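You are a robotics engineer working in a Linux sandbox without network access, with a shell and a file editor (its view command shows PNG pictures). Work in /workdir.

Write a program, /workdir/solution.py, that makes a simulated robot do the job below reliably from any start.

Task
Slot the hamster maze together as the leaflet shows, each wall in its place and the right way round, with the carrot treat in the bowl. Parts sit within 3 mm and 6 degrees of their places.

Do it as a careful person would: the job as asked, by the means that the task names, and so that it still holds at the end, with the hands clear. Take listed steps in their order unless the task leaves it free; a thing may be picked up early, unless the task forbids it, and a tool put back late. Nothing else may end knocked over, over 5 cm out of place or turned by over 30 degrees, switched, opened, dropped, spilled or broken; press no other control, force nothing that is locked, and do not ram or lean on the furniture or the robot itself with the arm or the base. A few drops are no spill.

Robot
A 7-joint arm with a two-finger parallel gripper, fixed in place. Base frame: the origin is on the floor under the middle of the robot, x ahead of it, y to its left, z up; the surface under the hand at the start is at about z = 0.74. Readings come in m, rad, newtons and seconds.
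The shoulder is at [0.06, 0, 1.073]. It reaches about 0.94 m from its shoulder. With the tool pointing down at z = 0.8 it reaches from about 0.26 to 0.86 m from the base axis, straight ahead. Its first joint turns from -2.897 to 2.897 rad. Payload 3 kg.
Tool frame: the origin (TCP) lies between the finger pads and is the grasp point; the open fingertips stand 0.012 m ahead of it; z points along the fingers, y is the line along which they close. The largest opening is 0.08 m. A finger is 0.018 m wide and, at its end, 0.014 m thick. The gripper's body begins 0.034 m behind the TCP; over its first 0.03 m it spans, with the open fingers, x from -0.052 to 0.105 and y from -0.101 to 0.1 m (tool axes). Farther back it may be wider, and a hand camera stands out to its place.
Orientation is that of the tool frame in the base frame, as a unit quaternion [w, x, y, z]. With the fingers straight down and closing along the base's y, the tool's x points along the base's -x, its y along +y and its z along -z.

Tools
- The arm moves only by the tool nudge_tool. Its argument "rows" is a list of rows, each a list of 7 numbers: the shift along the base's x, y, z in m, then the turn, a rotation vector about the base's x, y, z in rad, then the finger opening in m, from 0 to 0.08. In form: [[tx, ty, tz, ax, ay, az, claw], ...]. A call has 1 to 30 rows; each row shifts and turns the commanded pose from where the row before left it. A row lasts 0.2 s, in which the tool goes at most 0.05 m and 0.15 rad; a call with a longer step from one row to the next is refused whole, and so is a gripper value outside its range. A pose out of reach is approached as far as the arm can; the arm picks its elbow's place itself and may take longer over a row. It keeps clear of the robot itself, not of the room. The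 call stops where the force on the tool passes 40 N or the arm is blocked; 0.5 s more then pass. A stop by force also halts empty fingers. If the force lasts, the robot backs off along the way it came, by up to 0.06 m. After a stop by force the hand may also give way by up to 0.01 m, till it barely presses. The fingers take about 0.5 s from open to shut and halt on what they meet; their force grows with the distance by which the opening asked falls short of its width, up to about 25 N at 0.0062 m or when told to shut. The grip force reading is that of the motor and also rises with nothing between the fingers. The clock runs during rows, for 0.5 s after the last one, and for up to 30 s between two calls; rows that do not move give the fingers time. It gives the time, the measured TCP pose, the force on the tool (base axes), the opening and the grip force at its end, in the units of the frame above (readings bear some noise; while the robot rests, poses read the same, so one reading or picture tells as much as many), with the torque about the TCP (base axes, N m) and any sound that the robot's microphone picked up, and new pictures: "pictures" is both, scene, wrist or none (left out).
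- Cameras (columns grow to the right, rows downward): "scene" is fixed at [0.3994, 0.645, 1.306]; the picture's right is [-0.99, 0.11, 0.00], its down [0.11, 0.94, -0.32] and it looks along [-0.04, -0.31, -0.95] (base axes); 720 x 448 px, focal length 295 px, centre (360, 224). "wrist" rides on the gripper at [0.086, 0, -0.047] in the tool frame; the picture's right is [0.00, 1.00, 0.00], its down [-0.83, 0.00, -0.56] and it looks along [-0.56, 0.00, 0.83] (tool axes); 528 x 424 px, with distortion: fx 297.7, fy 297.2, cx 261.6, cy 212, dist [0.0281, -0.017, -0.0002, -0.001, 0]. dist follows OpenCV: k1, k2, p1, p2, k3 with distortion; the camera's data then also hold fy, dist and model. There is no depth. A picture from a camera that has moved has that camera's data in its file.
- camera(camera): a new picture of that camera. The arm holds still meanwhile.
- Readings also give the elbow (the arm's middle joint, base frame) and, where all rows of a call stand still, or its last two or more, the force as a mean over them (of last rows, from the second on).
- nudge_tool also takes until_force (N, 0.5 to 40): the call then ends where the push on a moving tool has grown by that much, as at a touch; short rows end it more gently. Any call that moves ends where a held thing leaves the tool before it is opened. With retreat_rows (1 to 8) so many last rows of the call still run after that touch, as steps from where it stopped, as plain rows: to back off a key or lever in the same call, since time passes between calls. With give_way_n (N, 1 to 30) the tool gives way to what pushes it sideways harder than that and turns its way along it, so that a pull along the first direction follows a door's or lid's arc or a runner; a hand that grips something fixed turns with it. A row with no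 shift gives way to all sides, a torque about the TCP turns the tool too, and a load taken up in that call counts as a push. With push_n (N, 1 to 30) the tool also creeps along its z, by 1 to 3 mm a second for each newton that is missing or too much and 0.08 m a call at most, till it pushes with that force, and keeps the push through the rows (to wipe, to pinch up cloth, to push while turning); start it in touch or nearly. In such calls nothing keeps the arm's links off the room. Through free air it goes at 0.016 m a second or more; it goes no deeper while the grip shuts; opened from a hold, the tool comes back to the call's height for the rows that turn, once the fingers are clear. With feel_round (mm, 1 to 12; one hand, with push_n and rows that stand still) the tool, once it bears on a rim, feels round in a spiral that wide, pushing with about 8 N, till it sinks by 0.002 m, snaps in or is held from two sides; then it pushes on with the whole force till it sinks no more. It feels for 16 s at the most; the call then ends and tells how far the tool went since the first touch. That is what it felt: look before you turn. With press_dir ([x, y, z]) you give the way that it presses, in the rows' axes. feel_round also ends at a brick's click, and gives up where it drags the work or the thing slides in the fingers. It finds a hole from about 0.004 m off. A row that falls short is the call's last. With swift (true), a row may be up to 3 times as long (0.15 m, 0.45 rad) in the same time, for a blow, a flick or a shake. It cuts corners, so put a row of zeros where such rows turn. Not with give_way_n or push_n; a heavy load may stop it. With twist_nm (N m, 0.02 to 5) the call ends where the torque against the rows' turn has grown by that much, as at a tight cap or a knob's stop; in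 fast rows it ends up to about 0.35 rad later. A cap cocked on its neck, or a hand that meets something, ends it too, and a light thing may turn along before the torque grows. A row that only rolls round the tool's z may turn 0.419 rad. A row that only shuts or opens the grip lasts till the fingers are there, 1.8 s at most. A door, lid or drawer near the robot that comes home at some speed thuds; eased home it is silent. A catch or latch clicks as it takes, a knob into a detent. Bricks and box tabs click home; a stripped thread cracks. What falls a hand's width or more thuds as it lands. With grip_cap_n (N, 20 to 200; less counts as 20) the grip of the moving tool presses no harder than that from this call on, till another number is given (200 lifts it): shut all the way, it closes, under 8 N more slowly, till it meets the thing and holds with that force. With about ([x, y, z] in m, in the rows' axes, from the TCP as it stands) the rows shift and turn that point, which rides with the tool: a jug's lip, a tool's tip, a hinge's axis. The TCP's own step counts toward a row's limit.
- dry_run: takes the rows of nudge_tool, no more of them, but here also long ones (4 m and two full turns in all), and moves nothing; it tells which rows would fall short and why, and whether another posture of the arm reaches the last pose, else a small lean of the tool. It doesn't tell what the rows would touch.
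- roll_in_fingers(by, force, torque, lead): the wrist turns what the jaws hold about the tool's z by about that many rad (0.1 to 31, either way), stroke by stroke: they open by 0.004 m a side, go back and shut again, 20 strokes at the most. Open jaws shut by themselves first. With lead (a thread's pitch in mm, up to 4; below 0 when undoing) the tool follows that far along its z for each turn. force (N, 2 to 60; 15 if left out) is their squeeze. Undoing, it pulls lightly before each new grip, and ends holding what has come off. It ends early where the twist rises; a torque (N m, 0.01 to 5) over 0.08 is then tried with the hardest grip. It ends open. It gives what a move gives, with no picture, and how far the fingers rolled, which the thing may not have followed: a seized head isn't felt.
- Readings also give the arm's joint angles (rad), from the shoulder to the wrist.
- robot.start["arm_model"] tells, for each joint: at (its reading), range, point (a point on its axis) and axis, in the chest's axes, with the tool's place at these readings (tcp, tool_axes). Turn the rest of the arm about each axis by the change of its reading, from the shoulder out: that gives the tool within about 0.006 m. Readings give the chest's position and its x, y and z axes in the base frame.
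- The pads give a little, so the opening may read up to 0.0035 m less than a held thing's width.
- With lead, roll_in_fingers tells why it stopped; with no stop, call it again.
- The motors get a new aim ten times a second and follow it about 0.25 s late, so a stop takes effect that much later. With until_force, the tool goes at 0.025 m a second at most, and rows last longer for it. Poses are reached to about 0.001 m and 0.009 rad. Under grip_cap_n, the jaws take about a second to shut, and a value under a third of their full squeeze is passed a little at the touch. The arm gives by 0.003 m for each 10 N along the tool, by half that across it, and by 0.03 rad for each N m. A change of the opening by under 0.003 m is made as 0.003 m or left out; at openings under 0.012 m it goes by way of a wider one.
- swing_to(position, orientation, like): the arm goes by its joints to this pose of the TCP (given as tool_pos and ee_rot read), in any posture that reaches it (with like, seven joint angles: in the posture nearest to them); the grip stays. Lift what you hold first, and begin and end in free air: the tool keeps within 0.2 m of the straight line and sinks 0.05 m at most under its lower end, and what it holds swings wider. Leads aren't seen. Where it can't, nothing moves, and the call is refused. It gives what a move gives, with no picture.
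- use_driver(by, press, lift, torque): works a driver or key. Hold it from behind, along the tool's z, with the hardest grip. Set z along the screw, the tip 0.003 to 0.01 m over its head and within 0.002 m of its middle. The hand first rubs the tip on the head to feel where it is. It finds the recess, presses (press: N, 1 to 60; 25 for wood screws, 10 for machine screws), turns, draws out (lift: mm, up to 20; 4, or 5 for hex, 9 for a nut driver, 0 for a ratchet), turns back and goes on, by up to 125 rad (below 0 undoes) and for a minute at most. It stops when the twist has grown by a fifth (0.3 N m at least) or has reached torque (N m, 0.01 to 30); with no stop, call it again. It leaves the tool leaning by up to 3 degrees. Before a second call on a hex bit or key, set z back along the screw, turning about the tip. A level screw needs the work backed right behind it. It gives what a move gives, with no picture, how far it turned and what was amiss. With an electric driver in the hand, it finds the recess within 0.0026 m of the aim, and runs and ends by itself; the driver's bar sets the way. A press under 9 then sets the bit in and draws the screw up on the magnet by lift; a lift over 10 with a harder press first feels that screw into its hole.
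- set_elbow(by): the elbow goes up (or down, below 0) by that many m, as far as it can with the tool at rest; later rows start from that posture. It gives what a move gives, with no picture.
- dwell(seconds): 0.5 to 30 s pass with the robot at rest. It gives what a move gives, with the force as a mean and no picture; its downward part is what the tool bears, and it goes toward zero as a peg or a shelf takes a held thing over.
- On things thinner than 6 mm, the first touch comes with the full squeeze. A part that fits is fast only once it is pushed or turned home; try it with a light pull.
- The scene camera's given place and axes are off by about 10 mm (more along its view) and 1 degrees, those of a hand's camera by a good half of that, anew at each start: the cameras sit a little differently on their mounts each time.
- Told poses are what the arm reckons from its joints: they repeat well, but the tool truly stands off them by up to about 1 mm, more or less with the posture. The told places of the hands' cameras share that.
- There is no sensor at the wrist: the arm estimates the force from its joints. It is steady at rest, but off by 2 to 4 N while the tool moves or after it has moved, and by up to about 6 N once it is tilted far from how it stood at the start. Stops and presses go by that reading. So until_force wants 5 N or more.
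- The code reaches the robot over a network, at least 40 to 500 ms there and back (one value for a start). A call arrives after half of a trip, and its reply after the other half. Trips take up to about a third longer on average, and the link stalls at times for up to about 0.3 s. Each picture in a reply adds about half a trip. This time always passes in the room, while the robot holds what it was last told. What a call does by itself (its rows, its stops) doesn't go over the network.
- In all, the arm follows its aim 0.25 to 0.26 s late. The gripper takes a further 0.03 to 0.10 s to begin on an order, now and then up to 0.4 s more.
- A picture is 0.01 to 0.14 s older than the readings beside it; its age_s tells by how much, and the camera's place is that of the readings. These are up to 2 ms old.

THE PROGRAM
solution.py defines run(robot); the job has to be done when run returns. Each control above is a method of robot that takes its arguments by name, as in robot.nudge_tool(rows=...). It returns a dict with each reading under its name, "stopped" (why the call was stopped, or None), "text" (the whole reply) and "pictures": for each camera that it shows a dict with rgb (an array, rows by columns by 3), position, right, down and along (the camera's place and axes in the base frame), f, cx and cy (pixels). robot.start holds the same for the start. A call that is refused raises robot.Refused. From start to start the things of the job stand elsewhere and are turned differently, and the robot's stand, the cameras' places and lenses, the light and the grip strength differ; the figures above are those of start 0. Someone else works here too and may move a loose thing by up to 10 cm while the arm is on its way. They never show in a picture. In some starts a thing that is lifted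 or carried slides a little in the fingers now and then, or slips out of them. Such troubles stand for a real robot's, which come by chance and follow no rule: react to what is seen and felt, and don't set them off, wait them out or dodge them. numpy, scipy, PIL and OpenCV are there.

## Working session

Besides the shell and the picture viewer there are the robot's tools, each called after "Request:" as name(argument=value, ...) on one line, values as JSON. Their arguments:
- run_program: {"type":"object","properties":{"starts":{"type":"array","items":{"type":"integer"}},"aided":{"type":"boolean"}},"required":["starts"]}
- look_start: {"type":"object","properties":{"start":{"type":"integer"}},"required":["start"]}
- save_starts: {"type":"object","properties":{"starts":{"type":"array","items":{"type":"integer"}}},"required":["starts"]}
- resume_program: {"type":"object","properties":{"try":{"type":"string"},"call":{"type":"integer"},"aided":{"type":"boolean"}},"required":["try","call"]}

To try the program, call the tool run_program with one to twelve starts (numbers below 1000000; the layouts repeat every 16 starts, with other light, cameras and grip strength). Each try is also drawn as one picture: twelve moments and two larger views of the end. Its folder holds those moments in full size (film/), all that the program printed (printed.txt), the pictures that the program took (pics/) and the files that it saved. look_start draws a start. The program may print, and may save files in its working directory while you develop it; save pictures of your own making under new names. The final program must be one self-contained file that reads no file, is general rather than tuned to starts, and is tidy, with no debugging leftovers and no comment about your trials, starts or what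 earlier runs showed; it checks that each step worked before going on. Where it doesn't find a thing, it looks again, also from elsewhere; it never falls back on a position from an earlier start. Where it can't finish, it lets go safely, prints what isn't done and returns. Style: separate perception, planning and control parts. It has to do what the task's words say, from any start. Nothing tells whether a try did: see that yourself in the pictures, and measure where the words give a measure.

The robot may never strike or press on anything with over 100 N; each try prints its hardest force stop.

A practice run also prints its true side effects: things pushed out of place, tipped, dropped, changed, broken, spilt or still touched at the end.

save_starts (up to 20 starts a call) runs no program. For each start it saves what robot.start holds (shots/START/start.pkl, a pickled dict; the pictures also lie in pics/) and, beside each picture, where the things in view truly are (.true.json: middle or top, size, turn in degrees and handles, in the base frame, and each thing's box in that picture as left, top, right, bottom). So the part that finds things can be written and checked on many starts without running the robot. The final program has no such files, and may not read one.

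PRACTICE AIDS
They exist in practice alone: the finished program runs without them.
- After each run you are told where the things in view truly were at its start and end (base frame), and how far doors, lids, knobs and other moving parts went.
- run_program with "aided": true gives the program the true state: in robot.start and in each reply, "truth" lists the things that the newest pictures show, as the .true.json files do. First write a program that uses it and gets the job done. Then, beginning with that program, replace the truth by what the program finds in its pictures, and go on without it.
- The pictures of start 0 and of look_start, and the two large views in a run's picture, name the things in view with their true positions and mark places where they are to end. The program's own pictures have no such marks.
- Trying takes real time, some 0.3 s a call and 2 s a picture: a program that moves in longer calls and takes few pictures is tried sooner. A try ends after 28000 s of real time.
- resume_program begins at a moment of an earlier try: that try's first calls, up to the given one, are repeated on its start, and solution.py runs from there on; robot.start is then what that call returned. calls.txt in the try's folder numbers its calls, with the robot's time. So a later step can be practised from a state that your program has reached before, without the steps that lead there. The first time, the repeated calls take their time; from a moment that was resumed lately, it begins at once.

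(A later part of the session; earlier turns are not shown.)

```bash
cd /workdir; cat src/60_arm.py; sed -n 1,330p src/70_job.py
```

```text
# ----------------------------------------------------------------------------------------------
# Control
# ----------------------------------------------------------------------------------------------

class Arm:
    """Moves the tool. Poses and forces are in `frame`: the base frame at first, later the board's."""

    GIVE = 0.0004

    def __init__(self, robot):
        self.robot, self.reply = robot, robot.start
        self.frame = np.eye(4)
        self.commanded = tool_pose(self.reply)
        self.opening = min(self.reply["finger_gap"], 0.08)

    @property
    def tool(self):
        return inverse(self.frame) @ tool_pose(self.reply)

    @property
    def aim(self):
        return inverse(self.frame) @ self.commanded

    @property
    def force(self):
        return self.frame[:3, :3].T @ self.reply.get("mean force", self.reply["contact_force"])

    @property
    def gap(self):
        return self.reply["finger_gap"]

    @property
    def joints(self):
        return np.array(self.reply["joint angles"])

    def move(self, *poses, pace=0.04, turn=0.14, rest=1, grip=None, **options):
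        """Goes straight through the poses at up to `pace` m a row, and then sets the opening to `grip`, if that is given.

        Returns why it was stopped, or None.
        """
        rows = []
        for target in poses:
            shift, rotvec = difference(self.frame @ target, self.commanded)
            count = max(1, int(np.ceil(max(np.linalg.norm(shift) / pace, np.linalg.norm(rotvec) / turn))))
            shares = np.r_[0.5, np.ones(count - 1), 0.5] / count if count > 1 else [1.0]
            rows += [[*(share * shift), *(share * rotvec), self.opening] for share in shares]
            self.commanded = self.frame @ target
        self.opening = self.opening if grip is None else grip
        rows = np.array(rows + [[0] * 6 + [self.opening]] * rest, float)
        for part in np.array_split(rows, -(-len(rows) // 30)):
            self.reply = self.robot.nudge_tool(rows=part.tolist(), **options)
            stopped = self.reply["stopped"] or ("out of reach" if "out of reach" in self.reply["text"] else None)
            if stopped:
                self.commanded = tool_pose(self.reply)
                if "left the tool" in stopped:
                    raise Trouble("it slipped out of the fingers")
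                return stopped
        return None

    def lower(self, z, force=6.0, pace=0.005):
        """Goes straight down to a height, or until the tool meets something. Returns whether it met something."""
        return bool(self.move(at_height(self.aim, z), pace=pace, until_force=force))

    def rub(self, poses, force):
        """Goes through the poses while it presses down with a steady force."""
        self.move(*poses, push_n=force, press_dir=[0, 0, -1], rest=2)
        self.commanded = shifted(tool_pose(self.reply), -force * self.GIVE * EZ)

    def press(self, force):
        self.rub([self.aim] * 8, force)

    def grip(self, opening):
        self.move(grip=opening)

    def settle(self):
        """In free air: brings the elbow back up if it has wandered to one side, and the tool to its aim if it has drifted."""
        if abs(self.joints[2]) > 0.7:
            self.reply = self.robot.set_elbow(by=0.2)
        aim, (shift, turn) = self.aim, difference(self.aim, self.tool)
        if np.linalg.norm(shift) > 0.0015 or np.linalg.norm(turn) > 0.7 * DEG:
            self.commanded = tool_pose(self.reply)
            self.move(aim, rest=2)

    def look(self, camera="wrist"):
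        return Picture(self.robot.camera(camera=camera)["pictures"][camera], self.gap)


# ----------------------------------------------------------------------------------------------
# The job
# ----------------------------------------------------------------------------------------------

FLOOR_VIEWS = [viewpoint((0, -0.02, 0), 0.30, 0, -10 * DEG), viewpoint((0.11, -0.04, 0), 0.27, 0, -25 * DEG),
               viewpoint((-0.11, -0.04, 0), 0.27, 0, -25 * DEG), viewpoint((0, -0.02, 0), 0.22, 90 * DEG),
               viewpoint((0, -0.02, 0), 0.22, -45 * DEG)]
RACK_VIEWS = {LONG: camera_at((-0.303, -0.09, 0.235)), CROSS: camera_at((0.14, 0.0, 0.195), -90 * DEG)}
OVERVIEWS = {shape: [viewpoint((x, 0.01, 0), 0.40, 0, lean * DEG, swing * DEG) for lean, swing in ((-3, 16), (-22, -16))]
             for shape, x in ((LONG, -0.15), (CROSS, 0.13))}
SEARCH_PLACES = np.array([(x, y, BOARD_Z) for y in (-0.15, 0.05) for x in (-0.22, 0.17, 0.0, -0.42, 0.38)])
ATTEMPTS = 12
SEATED = 0.0025


class Job:
    def __init__(self, robot):
        self.start = robot.start
        self.arm, self.reach = Arm(robot), Reach(robot.start)
        self.parts, self.done = leaflet_parts(), []
        self.survey = self.held = None
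        self.latest, self.before = {}, {}
        for kind, frames in ((self.walls(LONG), RACKS[LONG]), (self.walls(CROSS), RACKS[CROSS]), (self.posts(), POST_STANDS)):
            for part, frame in zip(kind, frames):
                part.frame = frame

    def walls(self, shape):
        return [part for part in self.parts if isinstance(part, Wall) and part.shape is shape]

    def posts(self):
        return [part for part in self.parts if isinstance(part, Post)]

    def others(self, *parts):
        return [box for other in self.parts if other not in parts and other.frame is not None
                for box in other.boxes(other.frame)]

    def alike(self, post):
        return [wall_box(wall.shape, wall.frame, 0.002) for wall in self.walls(LONG) + self.walls(CROSS) if wall.colour == post.colour]

    def obstacles(self, part=None):
        return fixed_boxes() + self.others(part)

    # Getting about

    def travel(self, goal):
        """Goes up, across and down to a pose, over everything on the board.

        A post would roll off the table if it fell near the edge, so it is carried over the middle of the board.
        """
        arm, part = self.arm, self.held and self.held.part
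        corners = [arm.aim, goal]
        if isinstance(part, Post) and abs(goal[0, 3] - arm.aim[0, 3]) > 0.05:
            inner = [shifted(tool, max(-0.01 - tool[1, 3], 0) * EY) for tool in corners]
            corners[1:1] = [tool for tool in inner if self.reach.joints(at_height(tool, 0.22)) is not None]
        way = [tool for leg in pairwise(corners) for tool in self.reach.route(*leg, 0.015)]
        load = [box for sag in (0, self.held.sag) for box in part.boxes(shifted(self.held.in_hand, sag * EZ))] if part else []
        height = travel_height([arm.aim] + way, arm.opening, load, self.obstacles(part))
        corners = [at_height(tool, max(height, tool[2, 3])) for tool in corners]
        stopped = arm.move(corners[0], *(tool for leg in pairwise(corners) for tool in self.reach.route(*leg)), goal, rest=2)
        if stopped:
            raise Trouble(f"the arm was stopped on its way ({stopped})")
        arm.settle()

    def go_to_look(self, tools):
        """Goes to the first of these poses that can be reached, or near it."""
        for tool in tools:
            tool = self.reach.easy(tool)
            if tool is not None:
                return self.travel(at_height(tool, max(tool[2, 3], travel_height([tool], self.arm.opening, [], self.obstacles()))))
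        raise Trouble("a place to look from is out of reach")

    def look(self, part=None):
        return self.survey.sighted(self.survey.view(self.arm.look(), self.others(part)))

    def look_at(self, point, distance, yaw, part=None, swing=0.0):
        """A view of a point, with the wrist near a given yaw, from where nothing known is in the way if that can be."""
        tools = [viewpoint(point, distance, yaw + turn * DEG, lean * DEG, swing)
                 for lean in (0, -24) for turn in (0, 30, -30, 60, -60, 90, -90)]
        around = point + 0.01 * np.array([EX, -EX, EY, -EY])
        self.go_to_look(sorted(tools, key=lambda tool: hidden(self.others(part), tool @ MOUNT, around).sum()))
        return self.look(part)

    def look_twice(self, part, distance):
        point, yaw = apply(part.frame, part.middle), yaw_of(self.arm.aim)
        return [self.look_at(point, distance, yaw, part, swing * DEG) for swing in (-20, 20)]

    def overview(self, wall, rack=None):
        """Two views of the maze and of a rack, the wall's own if none is named, each time from the same places."""
        views, rack = [], rack or wall.shape
        for tool in OVERVIEWS[rack]:
            self.go_to_look([tool])
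            views.append(self.survey.view(self.arm.look(), self.others(wall)))
        self.latest = {rack: views}
        move = self.survey.follow_floor(views)
        for part in self.done:
            part.frame = move @ part.frame
        return [self.survey.sighted(view) for view in views]

    # Finding things

    def set_board(self, board):
        self.arm.frame = self.reach.board = board

    def find_maze_floor(self):
        arm = self.arm
        self.set_board(find_board([Picture(self.start["pictures"][name], arm.gap) for name in ("scene", "wrist")], arm.tool))
        pictures = []
        for tool in FLOOR_VIEWS:
            self.go_to_look([tool, FLOOR_VIEWS[0]])
            pictures.append(arm.look())
            if len(pictures) == 1:
                board, likeness = match_floor(pictures[0], arm.frame)
                self.set_board(board)
        self.survey = Survey(pictures, arm.frame, self.others())
        self.set_board(self.survey.board)

    def read_rack(self, shape):
        """Tells which wall stands where in a rack, and which way round."""
        self.go_to_look([RACK_VIEWS[shape]])
        view = self.look()
        walls, slots = self.walls(shape), RACKS[shape]
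        colours = np.array([wall_colour(view, shape, slot) for slot in slots])
        misfit = np.linalg.norm(np.array([PAINTS[wall.colour] for wall in walls])[:, None] - colours, axis=2)
        for wall, k in zip(walls, linear_sum_assignment(misfit)[1]):
            wall.frame = slots[k]
        for wall in walls:
            view.blockers = self.others(wall) + finger_boxes(view.tool, view.picture.gap, 0.001)
            frame, share = place_in_slot([view], shape, wall.frame)
            wall.frame = right_way_round(wall, view, frame)

    def read_stands(self):
        """Tells which post is in which stand."""
        self.go_to_look([viewpoint(np.mean([stand[:3, 3] for stand in POST_STANDS], axis=0) + 0.066 * EZ, 0.22)])
        view = self.look()
        redness = [hues(view.colours(apply(stand, POST_HEAD_Z * EZ))[0])[0] for stand in POST_STANDS]
        for post in self.posts():
            post.frame = POST_STANDS[(np.argmax if post.colour == "red" else np.argmin)(redness)]

    def find_small(self, part, near):
        """Looks for the bowl, the carrot or a post, first near a point and then all over the board."""
        locate = {Bowl: locate_bowl, Carrot: locate_carrot, Post: locate_post}[type(part)]
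        for place in sorted(SEARCH_PLACES, key=lambda place: np.linalg.norm(place - near)):
            views = []
            for swing in (-12, 12) if isinstance(part, Post) else (0,):
                self.go_to_look([viewpoint(place, 0.3 + 0.04 * isinstance(part, Post), swing=swing * DEG)])
                views.append(self.look(part))
            for spot in (head_spots(part, self.alike(part), *views) if isinstance(part, Post) else ground_spots(part, *views))[:3]:
                close = [self.look_at(spot, 0.18, 30 * DEG, part, swing * DEG) for swing in (-15, 15)]
                frame, share = locate(part, views + close, spot)
                if share > 0.4:
                    return frame
        return None

    def read_slot(self, wall, slot):
        """The pose of a wall that stands in a rack slot."""
        self.go_to_look([RACK_VIEWS[wall.shape]])
        return place_in_slot([self.look(wall)] + self.overview(wall), wall.shape, slot)[0]

    def find_wall(self, wall):
        """Looks for a wall where it came from, and then wherever its paint newly shows."""
        for rack, before in self.before.items():
            views = self.overview(wall, rack)
            if rack is wall.shape and still_there(wall, views, before):
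                return self.read_slot(wall, slot_at(wall.rest))
            rough = search_wall(wall, views, before)
            frame = self.look_over(wall, views, rough) if on_table(rough[:3, 3]) else None
            if frame is not None:
                return frame
        return None

    def look_over(self, wall, views, rough):
        """The pose of a wall that is near a rough pose, from these views and closer ones, or None."""
        for yaw, enough in ((30, 0.65), (-60, 0.45)):
            views += [self.look_at(apply(rough, wall.middle), 0.27, yaw * DEG, wall, swing * DEG) for swing in (-22, 22)]
            frame, share = locate_wall(wall, views, rough)
            if share > enough:
                return frame
        return None

    def find(self, part):
        """Finds a part again, beginning where it was last seen."""
        last, part.frame = part.frame, None
        near = SEARCH_PLACES[int(isinstance(part, Carrot))] if last is None else apply(last, part.middle)
        part.frame = self.find_wall(part) if isinstance(part, Wall) else self.find_small(part, near)
        if part.frame is None:
            raise Trouble(f"the {part.name} was not found")

    def check(self, part):
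        """Looks whether a part is where it was left, and notes its pose. Returns whether it is."""
        if isinstance(part, Carrot):
            bowl = self.parts[0]
            return carrot_in_bowl(part, self.look_at(part.frame[:3, 3], 0.16, yaw_of(self.arm.aim), part), bowl.frame)
        views = self.overview(part) if isinstance(part, Wall) else self.look_twice(part, 0.17)
        frame, share = confirm(part, views, part.frame)
        if share > 0.3:
            part.frame = frame
        return share > 0.3

    # Moving a part

    def clasp(self, part):
        self.arm.grip(0.0)
        if not part.least_gap < self.arm.gap < 1.5 * part.width:
            raise Trouble(f"the {part.name} is not in the fingers")

    def take(self, part, hold):
        arm, self.latest = self.arm, {}
        arm.opening = open_width(part)
        self.travel(shifted(part.frame @ hold, 0.042 * (part.frame[:3, 2] if isinstance(part, Wall) else EZ)))
        if not isinstance(part, Wall):
            view = self.survey.view(arm.look(), self.others(part))
            if view.shows(box_points(part.boxes(part.frame)[-1], 0.005)).mean() > 0.8:
                frame, share = fit_pose(cues_of(part, [view]), [part.frame], (0.001, 0.001, 0.0003, 0, 0, 0), part.middle)
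                if share < 0.3:
                    raise Trouble(f"the {part.name} is no longer where it was")
                part.frame = frame
                arm.move(shifted(frame @ hold, 0.030 * EZ), rest=0)
        if arm.move(part.frame @ hold, pace=0.01, until_force=6):
            raise Trouble(f"the fingers met something at the {part.name}")
        self.clasp(part)
        if not isinstance(part, Wall):
            part.rest = as_held(part, part.frame, hold)
        self.held = follow(part, self.survey.view(arm.look(), []))
        arm.move(shifted(arm.aim, way_out(part)), pace=0.008, rest=0)

    def sight_load(self):
        """Where the held part is now."""
        part = self.held.part
        if self.arm.gap < part.least_gap:
            raise Trouble("it slipped out of the fingers")
        view = self.survey.view(self.arm.look(), self.others(part))
        if not self.held.measure(view):
            raise Trouble("it slid in the fingers")
        frame = view.tool @ self.held.in_hand
        view.blockers += part.boxes(frame)
        over_floor = ground_level(frame[:3, 3]) == 0
        part.frame = self.survey.sighted(view, floor=over_floor, rails=not over_floor).tool @ self.held.in_hand
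        return part.frame

    def bring(self, target, rounds):
        """Moves the held part to a pose, by sight."""
        arm = self.arm
        for _ in range(rounds):
            frame = self.sight_load()
            shift, turn = difference(target, frame)
            if np.abs(shift[:2]).max() < 0.0003 and np.abs(turn).max() < 0.15 * DEG and abs(shift[2]) < 0.002:
                break
            if arm.move(shifted(turned(arm.aim, turn, frame[:3, 3]), shift), pace=0.015, rest=2, until_force=12):
                raise Trouble("it met something on its way")

    def work_in(self, goal, along, across):
        """Rubs the held part to and fro under a light push so that it drops in."""
        tool, yaw = self.arm.aim, 0.3 * across / 0.1 * isinstance(self.held.part, Wall)
        steps = [(0, across, 0), (along, 0, yaw), (0, -across, 0), (-along, 0, -yaw), (0, across / 2, 0), (0, 0, 0)]
        self.arm.rub([shifted(turned(tool, turn * EZ, goal[:3, 3]), goal[:3, :2] @ (x, y)) for x, y, turn in steps], 5.0)

    def rises(self, goal):
        """How far each lower corner of the held part is above its place."""
        part = self.held.part
        if isinstance(part, Wall):
            return apply(inverse(goal) @ self.sight_load(), np.outer((-1, 1), part.shape.half * EX))[:, 2]
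        return np.full(2, (self.arm.tool @ self.held.in_hand)[2, 3] - goal[2, 3])

    def sink(self, goal, entry):
        """Pushes the held part down into its place for as long as it makes headway. Returns its corners' rises."""
        arm, part = self.arm, self.held.part
        force, rises = 9.0 if isinstance(part, Wall) else 6.0, np.full(2, np.inf)
        for tries_left in (3, 2, 1, 0):
            seated = (goal @ inverse(self.held.in_hand))[2, 3]
            if arm.aim[2, 3] < seated + 0.025 or not arm.lower(seated + 0.008, force):
                arm.lower(seated - 0.005, force, pace=0.002)
            before, rises = rises, self.rises(goal)
            caught_on_end = entry < 0.02 and np.ptp(rises) > 0.004
            stuck = rises.sum() > before.sum() - 0.002 and not caught_on_end
            if rises.max() < SEATED or isinstance(part, Post) or stuck or not tries_left:
                break
            if caught_on_end:
                arm.move(shifted(arm.aim, apply(goal, (0.0012 * np.sign(rises[0] - rises[1]), 0, 0.004)) - goal[:3, 3]), rest=2)
            elif rises.max() < min(entry - 0.004, 0.025):
                self.work_in(goal, 0.0005, 0.0005)
            else:
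                self.work_in(goal, 0.0012, 0.0015)
        return rises

    def seat(self, goal, entry):
        """Sets the held part, from above, into a place that it enters by `entry`. Returns the pose it has got to.

        A wall that sticks deep in the other walls' slits is left there, as drawing it out would lift them too.
        """
        arm, part = self.arm, self.held.part
        hover = shifted(goal, (entry + 0.004) * EZ)
        for offset in np.array([(0, 0, 0), (0, 0, 0), (0, 0.7, 0), (0, -0.7, 0), (1, 0, 0), (-1, 0, 0)]) * MM:
            self.bring(hover @ pose(offset), 3)
            if isinstance(part, Carrot):
                arm.lower((goal @ inverse(self.held.in_hand))[2, 3])
                return goal
            rises = self.sink(goal, entry)
            if rises.max() < (SEATED if isinstance(part, Wall) else entry / 2):
                return goal
            if rises.max() < entry / 3 or rises.min() < SEATED and rises.max() < min(entry, 0.012) - 0.0015:
                return part.frame
            arm.move(shifted(arm.aim, (entry + 0.008 - rises.min()) * EZ), pace=0.01, rest=2)
        raise Trouble(f"the {part.name} does not go into its place")

    def press_home(self, wall):
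        """Presses on a wall that stands too high in its place, at its higher end first, and feels how high it is then."""
        arm, home, rises = self.arm, nearest_home(wall, self.survey.floor), []
        arm.opening = 0.0
        spots = [(wall.shape.bays[k], 0, wall.shape.height + FINGERTIP) for k in (0, -1)]
        for spot in sorted(spots, key=lambda spot: -apply(wall.frame, spot)[2]):
            top = apply(home, spot)
            tool = min((tool_down(top, yaw * DEG) for yaw in range(-135, 180, 45)),
                       key=lambda tool: strain(shifted(tool, 0.004 * EZ), [0.0], self.obstacles(wall), self.reach)
                       + awkward(tool, self.reach))
            self.travel(at_height(tool, apply(wall.frame, spot)[2] + 0.02))
            arm.lower(top[2] - 0.004, 12.0)
            arm.press(15.0)
            rises.append(arm.tool[2, 3] - top[2])
            arm.move(shifted(arm.aim, 0.02 * EZ), rest=0)
        wall.frame = shifted(home, max(*rises, 0.0) * EZ)

    def straighten(self, post):
        """Sets a post that leans in its hole upright, by shutting the fingers on its head."""
        arm, home = self.arm, nearest_home(post, self.survey.floor)
        yaw = np.arctan2(post.frame[1, 2], post.frame[0, 2])
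        tool = min((tool_down(apply(home, POST_HEAD_Z * EZ), yaw + turn) for turn in (0, np.pi)),
                   key=lambda tool: awkward(tool, self.reach))
        arm.opening = post.width + 0.024
        self.travel(shifted(tool, 0.04 * EZ))
        miss = difference(arm.aim, self.look().tool)[0]
```

```bash
cd /workdir; sed -n 331,610p src/70_job.py; cat dev.py; cat lg.sh; cat last.py; cat tl.py
```

```text
        arm.move(shifted(tool, miss), pace=0.01, until_force=6)
        arm.grip(0.0)
        arm.grip(post.width + LOOSE)
        arm.move(shifted(arm.aim, 0.04 * EZ), pace=0.01, rest=0)
        post.frame = home

    def carry_over(self, goal, height):
        self.travel(shifted(goal, (height + self.held.sag + 0.01) * EZ) @ inverse(self.held.in_hand))

    def release(self, frame):
        arm, part, self.held = self.arm, self.held.part, None
        part.frame = frame
        arm.grip(max(arm.gap, part.width) + LOOSE)
        arm.move(shifted(arm.aim, 0.04 * EZ), pace=0.01, rest=0)

    def plan_home(self, part):
        candidates = [(cost, hold) for cost, hold in holds(part) if in_sight(part, hold)]
        return plan_carry(part, candidates, homes(part, self.survey.floor), self.obstacles(part), self.reach)

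    def carry_home(self, part, hold, goal):
        self.take(part, hold)
        self.carry_over(goal, part.entry)
        self.release(self.seat(goal, part.entry))

    def handy_slots(self, wall):
        """The free rack slots, first those from which a wall can be carried home."""
        return sorted(free_slots(wall, self.others(wall)),
                      key=lambda slot: (self.planned_at(wall, slot, self.plan_home) is None, np.linalg.norm(slot[:2, 3])))

    def rack(self):
        """Stands the held wall in the rack. It is first pressed on a rail, which sets it level in the fingers."""
        arm, wall, depth = self.arm, self.held.part, RAIL_Z - BOARD_Z
        for in_hand, slot in product((self.held.in_hand, self.held.gripped), self.handy_slots(wall)):
            self.held.in_hand, hold = in_hand, inverse(in_hand)
            if strain(slot @ hold, [wall.width + LOOSE], self.obstacles(wall), self.reach) < np.inf:
                break
        else:
            raise Trouble(f"no slot can be reached with the {wall.name}")
        on_rail = slot @ pose((0, np.mean(RAIL_SIDES), depth))
        self.carry_over(on_rail, 0.0)
        arm.lower((on_rail @ hold)[2, 3] - 0.012, 6.0)
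        arm.press(10.0)
        view = self.survey.view(arm.look(), [])
        wall.frame = on_rail
        self.held = follow(wall, view)
        arm.move(shifted(arm.aim, 0.008 * EZ), pace=0.008, rest=2)
        self.seat(slot, depth)
        self.release(slot)
        wall.frame = self.read_slot(wall, slot)

    def set_down(self):
        """Lowers the held part where it is until it rests on something, and lets go."""
        arm = self.arm
        arm.lower((at_height(self.held.part.home, TABLE_Z) @ inverse(self.held.in_hand))[2, 3], 5.0)
        self.release(arm.tool @ self.held.in_hand)

    def let_go(self):
        """Frees the hand after a mishap. Returns whether the part's place is known afterwards."""
        arm, part = self.arm, self.held and self.held.part
        try:
            if isinstance(part, Wall) and part.least_gap < arm.gap < 1.5 * part.width:
                self.rack()
                return True
            if part and arm.gap > part.least_gap:
                if not isinstance(part, Wall):
                    self.carry_over(part.rest, part.entry)
                self.set_down()
        except Trouble as trouble:
            print(f"{part.name}: {trouble}")
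            if self.held and arm.gap > part.least_gap:
                self.set_down()
        if self.held:
            part.frame, self.held = arm.tool @ self.held.in_hand, None
        arm.grip(min(arm.gap + 0.02, WIDE_OPEN))
        arm.move(at_height(arm.aim, max(arm.aim[2, 3], 0.16)))
        return False

    def planned_at(self, part, frame, plan):
        """The plan that there would be for a part if it were at another pose."""
        frame, part.frame = part.frame, frame
        result = plan(part)
        part.frame = frame
        return result

    def rake(self, part, plan):
        """Slides a small part to a place for which there is a plan, with a post that then goes back where it was."""
        arm = self.arm
        post = min((post for post in self.posts() if post is not part),
                   key=lambda post: np.linalg.norm(post.frame[:3, 3] - part.frame[:3, 3]))
        obstacles = fixed_boxes() + self.others(part, post)
        rakes = list(islice(plan_rakes(part, post, obstacles, self.reach), 12))
        if not rakes:
            raise Trouble(f"the {part.name} can't be reached")
        hold, way, end = next((rake for rake in rakes if self.planned_at(part, rake[2], plan)), rakes[0])
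        self.take(post, hold)
        self.carry_over(way[0], BOWL_HEIGHT)
        self.bring(shifted(way[0], (BOWL_HEIGHT + 0.01) * EZ), 2)
        if not arm.lower((way[0] @ inverse(self.held.in_hand))[2, 3]):
            arm.move(*(shifted(arm.aim, frame[:3, 3] - way[0][:3, 3]) for frame in way[1:]), pace=0.03, until_force=7)
            part.frame = end
        self.carry_over(post.rest, post.entry)
        self.release(self.seat(post.rest, post.entry + 0.002))

    def rearrange(self, part, plan):
        """Puts a part down anew as planned, or first slides it to where that can be done."""
        planned = plan(part)
        if planned:
            hold, goal = planned
            self.take(part, hold)
            self.travel(shifted(goal @ inverse(self.held.in_hand), 0.015 * EZ))
            self.set_down()
        else:
            self.rake(part, plan)
        return False

    def plan_pinch(self, wall):
        return plan_pinch(wall, free_slots(wall, self.others(wall)), self.obstacles(wall), self.reach)

    def plan_lifting(self, wall, holds_of):
        @cache
        def places():
            return [place for place in trestle_places(wall, self.survey.floor) if self.planned_at(wall, place, self.plan_pinch)]

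        obstacles = self.obstacles(wall)
        return plan_lifting(holds_of(wall, obstacles), places, obstacles, self.reach) if lying(wall.frame) else None

    def lift_clear(self):
        arm, wall = self.arm, self.held.part
        raised = shifted(arm.aim, 0.015 * EZ)
        aside = way_up(raised, arm.gap, wall_box(wall.shape, self.held.in_hand), self.obstacles(wall))
        if arm.move(raised, shifted(raised, aside + 0.005 * EZ), pace=0.008, until_force=6):
            raise Trouble(f"the {wall.name} is caught on something")

    def pinch(self, wall, tool, opening, hold):
        """Takes a fallen wall by its faces and stands it in the rack. It comes into line with the fingers as they rise."""
        arm = self.arm
        arm.opening = opening
        self.travel(shifted(tool, 0.04 * wall.frame[:3, 2]))
        if arm.move(tool, pace=0.01, until_force=6):
            raise Trouble(f"the fingers met something at the {wall.name}")
        arm.grip(0.0)
        arm.move(shifted(tool, 0.015 * EZ), pace=0.008)
        if arm.move(shifted(arm.aim, -wall.shape.height * tool[2, 2] * EZ), pace=0.01, until_force=6):
            raise Trouble(f"the {wall.name} is caught on something")
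        self.clasp(wall)
        self.held = Held(wall, inverse(hold))
        self.lift_clear()
        self.rack()

    def lay_on_trestle(self, wall, tool, hold, width, place):
        """Lifts a lying wall by its edges onto the standing walls, where it can be taken by its faces."""
        arm = self.arm
        arm.opening = edge_opening(width)
        self.travel(shifted(tool, 0.04 * EZ))
        tool = shifted(tool, difference(arm.aim, self.look(wall).tool)[0])
        if arm.move(shifted(tool, 0.008 * EZ), pace=0.01, until_force=6):
            raise Trouble(f"the fingers met something at the {wall.name}")
        arm.lower(tool[2, 3] - 0.006, 5.0, pace=0.001)
        arm.grip(0.0)
        if abs(arm.gap - width) > 0.005:
            raise Trouble(f"the {wall.name} is not in the fingers")
        self.held = Held(wall, inverse(hold))
        arm.move(shifted(arm.aim, 0.008 * EZ), pace=0.008)
        self.lift_clear()
        self.carry_over(place, 0.0)
        self.set_down()
        self.follow_up(wall)

    def shove(self, wall, first, last, end):
        """Pushes a fallen wall along with the shut fingers."""
        arm = self.arm
        arm.opening = 0.0
        self.travel(shifted(first, 0.04 * EZ))
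        arm.move(first, last, pace=0.008, until_force=5)
        wall.frame = shifted(end, difference(arm.aim, last)[0] * (1, 1, 0))
        arm.move(shifted(arm.aim, 0.003 * unit(first[:3, 3] - last[:3, 3])), shifted(arm.aim, 0.04 * EZ), pace=0.01, rest=0)
        self.follow_up(wall)

    def follow_up(self, wall):
        frame = self.look_over(wall, self.overview(wall), wall.frame)
        if frame is None:
            raise Trouble(f"the {wall.name} is not where it was put")
        wall.frame = frame

    def rescue(self, wall):
        """Takes one step toward standing a fallen wall in its rack again: by the surest means, or a shove that allows it."""
        if CROSS not in self.before:
            self.before[CROSS] = self.overview(wall, CROSS)
        self.latest, shoves = {}, plan_shoves(wall, self.obstacles(wall), self.reach)
        for plan, act in ((self.plan_pinch, self.pinch), (partial(self.plan_lifting, holds_of=edge_holds), self.lay_on_trestle),
                          (partial(self.plan_lifting, holds_of=slit_holds), self.lay_on_trestle)):
            if planned := plan(wall):
                return act(wall, *planned)
            for shove in shoves:
                if self.planned_at(wall, shove[2], plan):
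                    return self.shove(wall, *shove)
        others = self.others(wall)
        shoves = [shove for shove in shoves if openness(wall, shove[2], others) > openness(wall, wall.frame, others) + 0.005]
        if not shoves:
            raise Trouble(f"the {wall.name} can't be reached")
        self.shove(wall, *max(shoves, key=lambda shove: openness(wall, shove[2], others)))

    def advance(self, part):
        """Takes one step toward bringing a part home. Returns whether its place is known afterwards."""
        obstacles = self.obstacles(part)
        if isinstance(part, (Wall, Post)) and above_home(part, self.survey.floor):
            (self.press_home if isinstance(part, Wall) else self.straighten)(part)
            return self.check(part)
        if isinstance(part, Wall):
            if slot_at(part.frame) is None:
                self.rescue(part)
                return True
            self.before, part.rest = {part.shape: self.latest.get(part.shape) or self.overview(part)}, part.frame
        if isinstance(part, Bowl) and tilt(part.frame) > 50 * DEG:
            return self.rearrange(part, lambda bowl: plan_tipping(bowl, obstacles, self.reach))
        if plan := self.plan_home(part):
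            self.carry_home(part, *plan)
            return self.check(part)
        if isinstance(part, Post):
            places = [place for place in resting_places(part, obstacles) if self.planned_at(part, place, self.plan_home)]
            return self.rearrange(part, lambda post: plan_carry(post, holds(post), places, obstacles, self.reach))
        if not isinstance(part, Wall):
            self.rake(part, self.plan_home)
            return False
        plan = plan_carry(part, holds(part), self.handy_slots(part)[:1], obstacles, self.reach)
        if not plan:
            raise Trouble(f"the {part.name} can't be reached")
        self.take(part, plan[0])
        self.rack()
        return True

    def fit(self, part):
        """Brings a part home, whatever happens to it on the way. Returns whether it is there."""
        known = part.frame is not None
        for _ in range(ATTEMPTS):
            try:
                if not known:
                    self.find(part)
                if at_home(part, self.survey.floor):
                    return True
                known = self.advance(part)
            except Trouble as trouble:
                print(f"{part.name}: {trouble}")
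                known = self.let_go()
                if part.frame is None:
                    break
        return False

    def prepare(self):
        self.find_maze_floor()
        for shape in (CROSS, LONG):
            self.read_rack(shape)
        self.read_stands()

    def build(self):
        self.prepare()
        for part in self.parts:
            if part not in self.done:
                if not self.fit(part):
                    break
                self.done.append(part)
        self.go_to_look(FLOOR_VIEWS)


def run(robot):
    job = Job(robot)
    try:
        job.build()
    except Trouble as trouble:
        print(trouble)
    left = [part.name for part in job.parts if part not in job.done]
    print(f"Not in place: {', '.join(left)}." if left else "The maze is complete.")


# ---- development log (not part of the final program)
import pickle as _pickle, time as _time, base64 as _b64, traceback as _tb
np.set_printoptions(precision=1, suppress=True, linewidth=190)
_BEFORE = [None]; _LAST = [0]; _STATE = {}; _RESUME = None; _LOG = []; _JOB = [None]; _N = [0]; _TXT = []; _TRUTH = {}; _SUM = []
_print = print
def _log(*a): _TXT.append(' '.join(str(x) for x in a))
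def print(*a): _log('>>', *a); _print(f'#{_N[0]}', *a)
def _r(T, ref=None):
    d, r = difference(T, np.eye(4) if ref is None else ref); return f"{d*1000} {r/DEG}"
def _truth(part):
    arm = _JOB[0].arm; reply = arm.robot.last
    c = [t for t in reply.get('truth') or [] if all(w in t['name'] for w in part.name.split()) and 'centre' in t]
    if not c or part.frame is None: return ''
    ref = apply(part.frame, part.middle)
    t = min(c, key=lambda t: np.linalg.norm(apply(inverse(arm.frame), t['centre']) - ref))
    return f"TRUE c{apply(inverse(arm.frame), t['centre'])*1000} yaw {t['yaw']-np.arctan2(arm.frame[1,0],arm.frame[0,0])/DEG:.0f} tilt {t['tilt']} z{(np.array(t['foot_top_z'])-.765)*1000}"
def _p(part, frame=None):
    frame = part.frame if frame is None else frame
    if frame is None: return 'None'
    return f"c{apply(frame, part.middle)*1000} yaw {np.arctan2(frame[1,0],frame[0,0])/DEG:.1f} roll {np.arctan2(frame[2,1],frame[2,2])/DEG:.1f} pitch {-np.arcsin(frame[2,0])/DEG:.1f}"
class _Robot:
    def __init__(self, robot):
        self._r = robot; self.start = robot.start; self.last = {}; self.Refused = robot.Refused
        if _RESUME: self.start = {**_pickle.loads(_b64.b64decode(_RESUME))['start'], **robot.start}
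    def __getattr__(self, name):
        f = getattr(self._r, name)
        def call(**k):
            job = _JOB[0]
            _STATE[_N[0]] = dict(frames=[(p.frame, p.rest, p in job.done) for p in job.parts], held=job.held is not None, floor=job.survey and job.survey.floor, before=_BEFORE[0])
            rep = f(**k); _N[0] += 1
            if name == 'camera':
                self.last = rep
                d = {c: {**p, 'rgb': cv2.imencode('.png', np.asarray(p['rgb'], np.uint8))[1]} for c, p in rep['pictures'].items()}
                _LOG.append(dict(n=_N[0], pictures=d, truth=rep.get('truth'), gap=job.arm.gap, held=job.held and (job.held.part.name, job.held.in_hand), frames=[(p.name, p.frame) for p in job.parts], floor=job.survey and job.survey.floor))
                _LAST[0] = len(_LOG) - 1
            elif name != 'dry_run':
                A = job.arm; T = inverse(A.frame) @ tool_pose(rep)
                extra = [l[:100] for l in rep['text'].split('\n') if 'sound' in l or 'hear' in l or 'reach' in l]
                _log(f"   #{_N[0]} {name[:5]} t{rep['clock']:.0f} at{T[:3,3]*1000} off{_r(T, A.aim)} F{A.frame[:3,:3].T@rep['contact_force']} gap {rep['finger_gap']*1000:.1f} q3 {rep['joint angles'][2]:.2f}", ('TOUCH' if 'changed by as much' in (rep['stopped'] or '') else (rep['stopped'] or '').replace('stopped in ','')[:45]), *extra)
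            return rep
        return call
def _wrap(cls, name, after=None, before=None):
    f = cls[name] if isinstance(cls, dict) else getattr(cls, name)
    def g(self, *a, **k):
        if before: before(self, *a, **k)
        r = f(self, *a, **k)
        if after: after(self, r, *a, **k)
        return r
    if isinstance(cls, dict): cls[name] = g
    else: setattr(cls, name, g)
def _after_measure(self, r, view): _log(f"  pic{len(_LOG)-1} measure {self.share:.2f} {r} slid {_r(self.in_hand, self.gripped)}")
_wrap(HeldRound, 'measure', _after_measure); _wrap(HeldWall, 'measure', _after_measure)
_wrap(Job, 'sight_load', lambda self, r: _log('  sight', _p(self.held.part), _truth(self.held.part)))
def _before_fit(self, part): _log(f'== {part.name} (call {_N[0]})'); _SUM.append(_N[0])
_wrap(Job, 'overview', lambda self, r, *a: _log(f' overview pics {len(_LOG)-2} {len(_LOG)-1}'))
_wrap(Job, 'fit', before=_before_fit)
_wrap(Job, 'take', before=lambda self, part, hold: _log(f" take {_p(part)} hold {hold[:3,3]*1000} lean {np.arcsin(-hold[2,0])/DEG:.0f}", _truth(part)))
_wrap(Job, 'find', lambda self, r, part: _log(f" found pic{len(_LOG)-1} {_p(part)}", _truth(part)))
_wrap(globals(), 'confirm', lambda part, r, *a: _log(f" confirm pic{len(_LOG)-1} {part.name} {r[1]:.2f} {_p(part, r[0])}", _truth(part)))
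for _f in ('locate_bowl', 'locate_carrot', 'locate_post'):
    _wrap(globals(), _f, lambda part, r, *a: _log(f" locate pic{len(_LOG)-1} {r[1]:.2f} {_p(part, r[0])}"))
_wrap(globals(), 'carrot_in_bowl', lambda part, r, *a: _log(f" carrot in bowl pic{len(_LOG)-1} {r}", _truth(part)))
_wrap(Job, 'find_maze_floor', lambda self, r: _log('board', _r(self.survey.board), 'quality', round(self.survey.quality, 2), 'mount', _r(self.survey.mount, MOUNT)))
_wrap(Job, 'read_rack', lambda self, r, shape: _log('rack', [(w.colour, np.round(w.frame[:2, 3] * 1000, 1).tolist(), round(np.arctan2(w.frame[1,0], w.frame[0,0]) / DEG)) for w in self.walls(shape)]))
def _init(self, r, robot):
    _JOB[0] = self
    if _RESUME:
        st = _pickle.loads(_b64.b64decode(_RESUME)); _N[0] = st['call']
        self.survey = Survey.__new__(Survey); self.survey.__dict__.update(st['survey']); self.set_board(self.survey.board)
        for p, (f, rest, d) in zip(self.parts, st['frames']):
            p.frame, p.rest = f, rest
            if d: self.done.append(p)
        self.prepare = lambda: None
        if st.get('before'):
            k = next(k for k, p in enumerate(self.parts) if p not in self.done); w = self.parts[k]; w.rest = st['before']['frames'][k][0]
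            pics = [Picture({**l['pictures']['wrist'], 'rgb': cv2.imdecode(l['pictures']['wrist']['rgb'], 1)}, l['gap']) for l in st['before']['logs']]
            self.before = {w.shape: [self.survey.view(p, self.others(w)) for p in pics]}
_wrap(Job, '__init__', _init)
_wrap(Survey, 'follow_floor', lambda self, r, views: np.allclose(r, np.eye(4)) or _log(' floor moved', _r(self.floor)))
_wrap(globals(), 'place_in_slot', lambda views, r, *a: _log(f" in slot pic{len(_LOG)-1} {r[1]:.2f} {r[0][:3,3]*1000}"))
_wrap(Job, 'rises', lambda self, r, goal: _log('  rises', r * 1000))
_wrap(Job, 'press_home', lambda self, r, wall: _log(' pressed', _p(wall)))
_wrap(Job, 'rack', before=lambda self: _log(' rack'))
_run = run
def run(robot):
    t0 = _time.time()
    try: _run(_Robot(robot))
    except Exception: print(_tb.format_exc()[-700:])
    finally:
        sv = _JOB[0].survey
        _pickle.dump(dict(start={k: _JOB[0].start[k] for k in ('arm_model', 'chest position')}, log=_LOG, state=_STATE, survey=sv and dict(board=sv.board, mount=sv.mount, edge_bias=sv.edge_bias)), open('log.pkl', 'wb'))
        open('log.txt', 'w').write('\n'.join(_TXT) + '\n')
        _print('calls', np.diff(_SUM + [_N[0]]).tolist(), 'pics', len(_LOG), 'real', round(_time.time() - t0))
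_wrap(Job, 'rake', lambda self, r, part, plan: _log(' raked', _p(part)), before=lambda self, part, plan: _log(' rake', _p(part)))
_wrap(globals(), 'search_wall', lambda w, r, *a: _log(f' search pic{len(_LOG)-1} {_p(w, r)}'))
_wrap(globals(), 'locate_wall', lambda w, r, *a: _log(f' locate pic{len(_LOG)-1} {r[1]:.2f} {_p(w, r[0])}'))
_wrap(Job, 'pinch', before=lambda self, wall, tool, o, hold: _log(' pinch', _p(wall), _truth(wall), f"hold{hold[:3,3]*1000} roll {np.arccos(-tool[2,2])/DEG:.0f}"))
_wrap(Job, 'lay_on_trestle', before=lambda self, wall, t, h, w, p: _log(' trestle', _r(t), f"hold{h[:3,3]*1000} width {w*1000:.0f} tilt {np.arccos(min(1,abs(h[1,2])))/DEG:.0f} to {_p(wall, p)}"))
_wrap(globals(), 'way_up', lambda t, r, *a: r.any() and _log(' aside', r * 1000))
_wrap(Job, 'shove', before=lambda self, wall, a, b, end: _log(' shove', _p(wall), 'to', _p(wall, end), 'tool', _r(a)))
#!/bin/bash
# lg.sh [try]: short log without moves
d=${1:+runs/$1}; d=${d:-$(ls -d runs/[01]* | tail -1)}
grep -v -E '^   #|^  pic|^  sight|^ overview|^  rises|^ in slot|^ confirm|^ search|^>> fit|^>> Not|^ take' $d/log.txt | sed -E 's/\.[0-9]+([] ])/\1/g; s/ +/ /g; s/ pitch -?0//g' | cut -c1-150
from t_cf2 import *
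d=sorted(glob.glob('runs/0*'))[-1] if not sys.argv[1].startswith('0') or len(sys.argv[1])<4 else 'runs/'+sys.argv.pop(1)
R=load(d); ks=[int(k) for k in sys.argv[1:]]
sheet([R.pic(k).rgb for k in ks],cols=min(len(ks),3) if len(ks)!=4 else 2,scale=.75)
import pickle,json,glob,time,sys,numpy as np
from sol import *
from PIL import Image
np.set_printoptions(precision=2,suppress=True,linewidth=170)
LAY={0:(-127,-614,-45),1:(-127,-714,-45),2:(-127,-564,-90),3:(-177,-664,-45),4:(-277,-664,-45),5:(-227,-664,-45),6:(-227,-664,-45),7:(-177,-664,-45),8:(-227,-664,-45),9:(-127,-614,-45),10:(-177,-614,-45),11:(-127,-614,-45),12:(-127,-664,-45),13:(-77,-614,-90),14:(-227,-614,-45),15:(-127,-614,-45)}
def trueboard(i):
    x,y,a=LAY[i%16]; return pose((0,0,.765),a*DEG*EZ)@pose((-x*MM,-y*MM,0))
def err(T,ref=np.eye(4)):
    d,r=difference(inverse(ref)@T,np.eye(4)); return np.r_[d*1000,r/DEG]
class Run:
    def __init__(s,name):
        s.dir=glob.glob(f'/workdir/runs/{name}*')[0]; d=pickle.load(open(s.dir+'/log.pkl','rb')); s.log=d['log']
        s.sv=Survey.__new__(Survey); s.sv.floor=np.eye(4); s.sv.__dict__.update(d['survey']); s.start=int(s.dir.split('start')[-1].split('_')[0])
    def pic(s,k):
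        e=s.log[k]; p=dict(list(e['pictures'].values())[0]); p['rgb']=cv2.imdecode(p['rgb'],1); return Picture(p,e['gap'])
    def parts(s,k):
        P=leaflet_parts()
        for p,(n,f) in zip(P,s.log[k]['frames']): p.frame=f
        return P
    def view(s,k,but=None):
        P=s.parts(k); return s.sv.view(s.pic(k),[b for i,p in enumerate(P) if p.frame is not None and i!=but for b in p.boxes(p.frame)])
    def truth(s,k,name):
        return [dict(t,c=apply(inverse(s.sv.board),t['centre'])*1000) for t in s.log[k]['truth'] or [] if name in t['name']]
def sheet(ims,out='v/a.png',cols=3,scale=1):
    ims=[cv2.resize(np.clip(i,0,255).astype(np.uint8),None,fx=scale,fy=scale,interpolation=cv2.INTER_CUBIC if scale>1 else cv2.INTER_AREA) for i in ims]
    h=max(i.shape[0] for i in ims); w=max(i.shape[1] for i in ims); M=np.zeros((h*(-(-len(ims)//cols)),w*min(cols,len(ims)),3),np.uint8)
    for k,i in enumerate(ims): M[k//cols*h:k//cols*h+i.shape[0],k%cols*w:k%cols*w+i.shape[1]]=i if i.ndim==3 else i[...,None]
    Image.fromarray(M).save(out)
def dots(view,pts,im=None,col=(255,0,255),scale=1):
    im=cv2.resize(view.picture.rgb,None,fx=scale,fy=scale,interpolation=cv2.INTER_CUBIC) if im is None else im
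    for x,y in (view.picture.project(view.eye,pts)+.5)*scale-.5:
        if 0<=x<im.shape[1]-1 and 0<=y<im.shape[0]-1: im[int(round(y)),int(round(x))]=col
    return im
```

```bash
cd /workdir; head -60 runs/042_start131/log.txt | cut -c1-200 | sed -n 14,60p; ls runs/042_start131; cat t_cf2.py | head -30
```

```text
   #13 nudge t31 at[-303.7   -4.9  186.5] off[-0.7 -0.7 -0.7] [-0.  -0.3  0.1] F[ 1.   0.4 -1.3] gap 80.0 q3 -0.08 
 in slot pic6 0.27 [-328.8  -39.   -16. ]
 in slot pic6 0.31 [-315.3   11.   -16. ]
 in slot pic6 0.16 [-297.2  111.   -16. ]
 in slot pic6 0.32 [-295.9   61.   -16. ]
rack [('blue', [-328.8, -39.0], 0), ('brown', [-315.3, 11.0], 0), ('green', [-297.2, 111.0], 0), ('yellow', [-295.9, 61.0], 0)]
   #15 nudge t36 at[-330.4 -122.7  197.6] off[-0.4 -0.5 -0.4] [-0.  -0.3  0.1] F[-0.3  0.1 -2.6] gap 80.0 q3 -0.05 
== bowl (call 16)
   #17 nudge t39 at[-220.4 -199.9  202.5] off[-0.4 -0.7 -0.7] [ 0.  -0.1  0.1] F[-0.2 -0.5 -0.3] gap 80.0 q3 -0.10 
   #19 nudge t42 at[-238.2 -264.2   96.5] off[-0.1 -0.5 -0.6] [-0.1  0.1  0.1] F[1.3 0.1 0.5] gap 80.0 q3 -0.05 
   #21 nudge t46 at[-188.6 -235.2   96.6] off[-0.8 -0.5 -0.4] [ 0.1 -0.1  0. ] F[-0.9 -0.5 -1.6] gap 80.0 q3 0.04 
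 locate pic10 0.78 c[-211.3 -250.6   -6.8] yaw 1.0 roll 26.9 pitch -0.0
 found pic10 c[-211.3 -250.6   -6.8] yaw 1.0 roll 26.9 pitch -0.0 
 take c[-211.3 -250.6   -6.8] yaw 1.0 roll 26.9 pitch -0.0 hold [ 0.   2.1 28.4] lean -15 
   #23 nudge t51 at[-212.1 -256.3   49. ] off[-0.9 -0.8 -0.4] [0.2 0.3 0.1] F[-0.2 -1.3 -2.5] gap 49.9 q3 -0.18 
   #25 nudge t53 at[-211.9 -256.    37.1] off[-0.7 -0.3 -0.6] [0.  0.2 0.1] F[ 0.4 -0.2 -0.6] gap 49.9 q3 -0.11 
   #26 nudge t55 at[-212.1 -256.1    7.9] off[-0.9 -0.4  0.2] [0.2 0.3 0.1] F[ 0.2 -0.4 -2. ] gap 49.9 q3 0.00 
   #27 nudge t57 at[-212.  -256.2    7.8] off[-0.8 -0.4  0.1] [0.  0.2 0.1] F[ 0.3  0.1 -1.3] gap 33.1 q3 0.00 
   #29 nudge t58 at[-211.8 -256.6   22.4] off[-0.6 -0.9 -0.3] [0.  0.2 0.1] F[ 1.1 -0.4 -1.7] gap 33.1 q3 -0.04 
   #30 nudge t62 at[ 87.7 -48.1  54.9] off[-0.6 -0.8 -0.2] [-0.1 -0.1 -0.1] F[ 0.9 -2.3 -0.7] gap 33.1 q3 -0.33 
  pic13 measure 0.55 True slid [-1.  -0.2 -0.1] [ 1.  -1.5  0.3]
  sight c[ 88.8 -49.   39.3] yaw 134.9 roll -1.0 pitch -1.4 
   #32 nudge t66 at[ 88.4 -47.5  32.9] off[-0.9 -0.7 -0.3] [ 0.1 -0.1 -0.2] F[ 1.  -1.7 -0.4] gap 33.1 q3 -0.32 
  pic14 measure 0.58 True slid [-1.  -0.2 -0.1] [ 0.9 -1.3  0.3]
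  sight c[ 89.6 -48.8  17.7] yaw 134.9 roll -0.1 pitch 0.0 
   #34 nudge t70 at[ 88.9 -48.5  33. ] off[-0.8 -1.5 -0. ] [ 0.1 -0.1 -0.2] F[ 0.9 -1.  -0.8] gap 33.1 q3 -0.32 
  pic15 measure 0.63 True slid [-0.9 -0.1 -0.3] [ 0.9 -1.4  0.2]
  sight c[ 90.2 -49.7  17.8] yaw 134.9 roll -0.0 pitch -0.1 
   #36 nudge t73 at[ 89.  -46.9  32.8] off[-0.5 -0.6  0.1] [ 0.2 -0.1  0.2] F[ 1.9 -0.9 -1.1] gap 33.1 q3 -0.32 
   #37 nudge t75 at[ 89.2 -46.5  28.9] off[-0.3 -0.2 18.9] [ 0.2 -0.1  0.2] F[ 2.3 -1.6 -1.4] gap 33.1 q3 -0.32 TOUCH
  rises [13.9 13.9]
   #38 nudge t77 at[ 89.2 -46.2  28.9] off[-0.   0.3 -0. ] [0.1 0.  0. ] F[ 2.5 -0.5  4.6] gap 33.1 q3 -0.31 
   #39 nudge t78 at[ 89.3 -46.3  28.7] off[ 0.1 -0.1 18.7] [-0.1 -0.  -0. ] F[ 1.  -0.3  0. ] gap 33.1 q3 -0.31 TOUCH
  rises [13.7 13.7]
   #40 nudge t80 at[ 88.8 -47.1  34.8] off[-0.5 -0.8 -0.2] [ 0. -0. -0.] F[ 0.5 -1.6 -1.2] gap 33.1 q3 -0.31 
  pic16 measure 0.62 True slid [-1.1 -0.  -0.5] [ 0.8 -2.1  0.2]
  sight c[ 89.9 -48.6  19.8] yaw 135.4 roll 0.0 pitch -0.8 
   #42 nudge t83 at[ 88.8 -46.9  32.2] off[-0.5 -0.4 -0.5] [0.2 0.3 0. ] F[ 1.2 -0.8 -1.1] gap 33.1 q3 -0.32 
  pic17 measure 0.61 True slid [-1.2  0.  -0.3] [ 0.5 -1.8  0.1]
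  sight c[ 90.1 -48.5  17.2] yaw 134.9 roll 0.4 pitch 0.0 
   #44 nudge t86 at[ 88.6 -48.1  32.4] off[-0.5 -1.  -0.6] [ 0.2  0.2 -0.1] F[ 1.7 -0.6 -0.7] gap 33.1 q3 -0.32 
  pic18 measure 0.59 True slid [-1.1  0.  -0.4] [ 0.6 -1.9  0.2]
  sight c[ 90.  -49.5  17.5] yaw 134.9 roll -0.1 pitch 0.1 
   #46 nudge t90 at[ 88.6 -48.1  32.4] off[-0.6 -1.5 -0.6] [ 0.2 -0.  -0.2] F[ 1.8 -0.6 -0.7] gap 33.1 q3 -0.32 
   #47 nudge t92 at[ 88.6 -47.4  28.6] off[-0.6 -0.8 18.6] [ 0.2 -0.  -0.2] F[ 0.9  0.4 -1.1] gap 33.1 q3 -0.32 TOUCH
  rises [13.6 13.6]
   #48 nudge t94 at[ 88.8 -47.   28.8] off[0.2 0.5 0.2] [-0.1  0.   0.1] F[1.3 0.  4.5] gap 33.1 q3 -0.32 
calls.txt
film
film.png
log.pkl
log.txt
pics
printed.txt
solution.py
from tl import *
import re
def load(f):
    R=Run.__new__(Run); R.dir=f; d=pickle.load(open(f+'/log.pkl','rb')); R.log=d['log']; R.sv=Survey.__new__(Survey); R.sv.floor=np.eye(4); R.sv.__dict__.update(d['survey']); return R
if __name__=='__main__':
  for f in sorted(glob.glob('runs/021_start*')):
    txt=open(f+'/log.txt').read(); ms=list(re.finditer(r'confirm pic(\d+) (red|green) post (\S+) c\[(.*?)\]',txt))
    if not ms: continue
    R=load(f)
    for m in ms:
        k=int(m.group(1)); i=11 if m.group(2)=='red' else 12; part=R.parts(k)[i]
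        views=[R.sv.sighted(R.view(j,i)) for j in (k-1,k)]; cues=cues_of(part,views); frame=part.home
        leaning=[frame@pose(rotvec=l*DEG) for l in grid(np.arange(-4,4.1,.5),np.arange(-4,4.1,.5),[0])]
        out=[]
        for zs in ([0],range(4,14,2)):
            st=likeliest(cues,leaning,np.outer(zs,MM*EZ),4)
            fr,sh=fit_pose(cues,st,(.0005,.0005,.0005 if zs==[0] else .004,.03,.03,0),np.zeros(3))
            out.append(f"{sh:.2f} {(apply(fr,part.middle)-apply(frame,part.middle))*1000}")
        print(f[-3:],m.group(2)[0],m.group(3),m.group(4)[-6:],'|',*out)
```

```bash
cd /workdir; python last.py 042_start131 8 9 10 11 12 13 14 15 16
```

```text
(no output)
```

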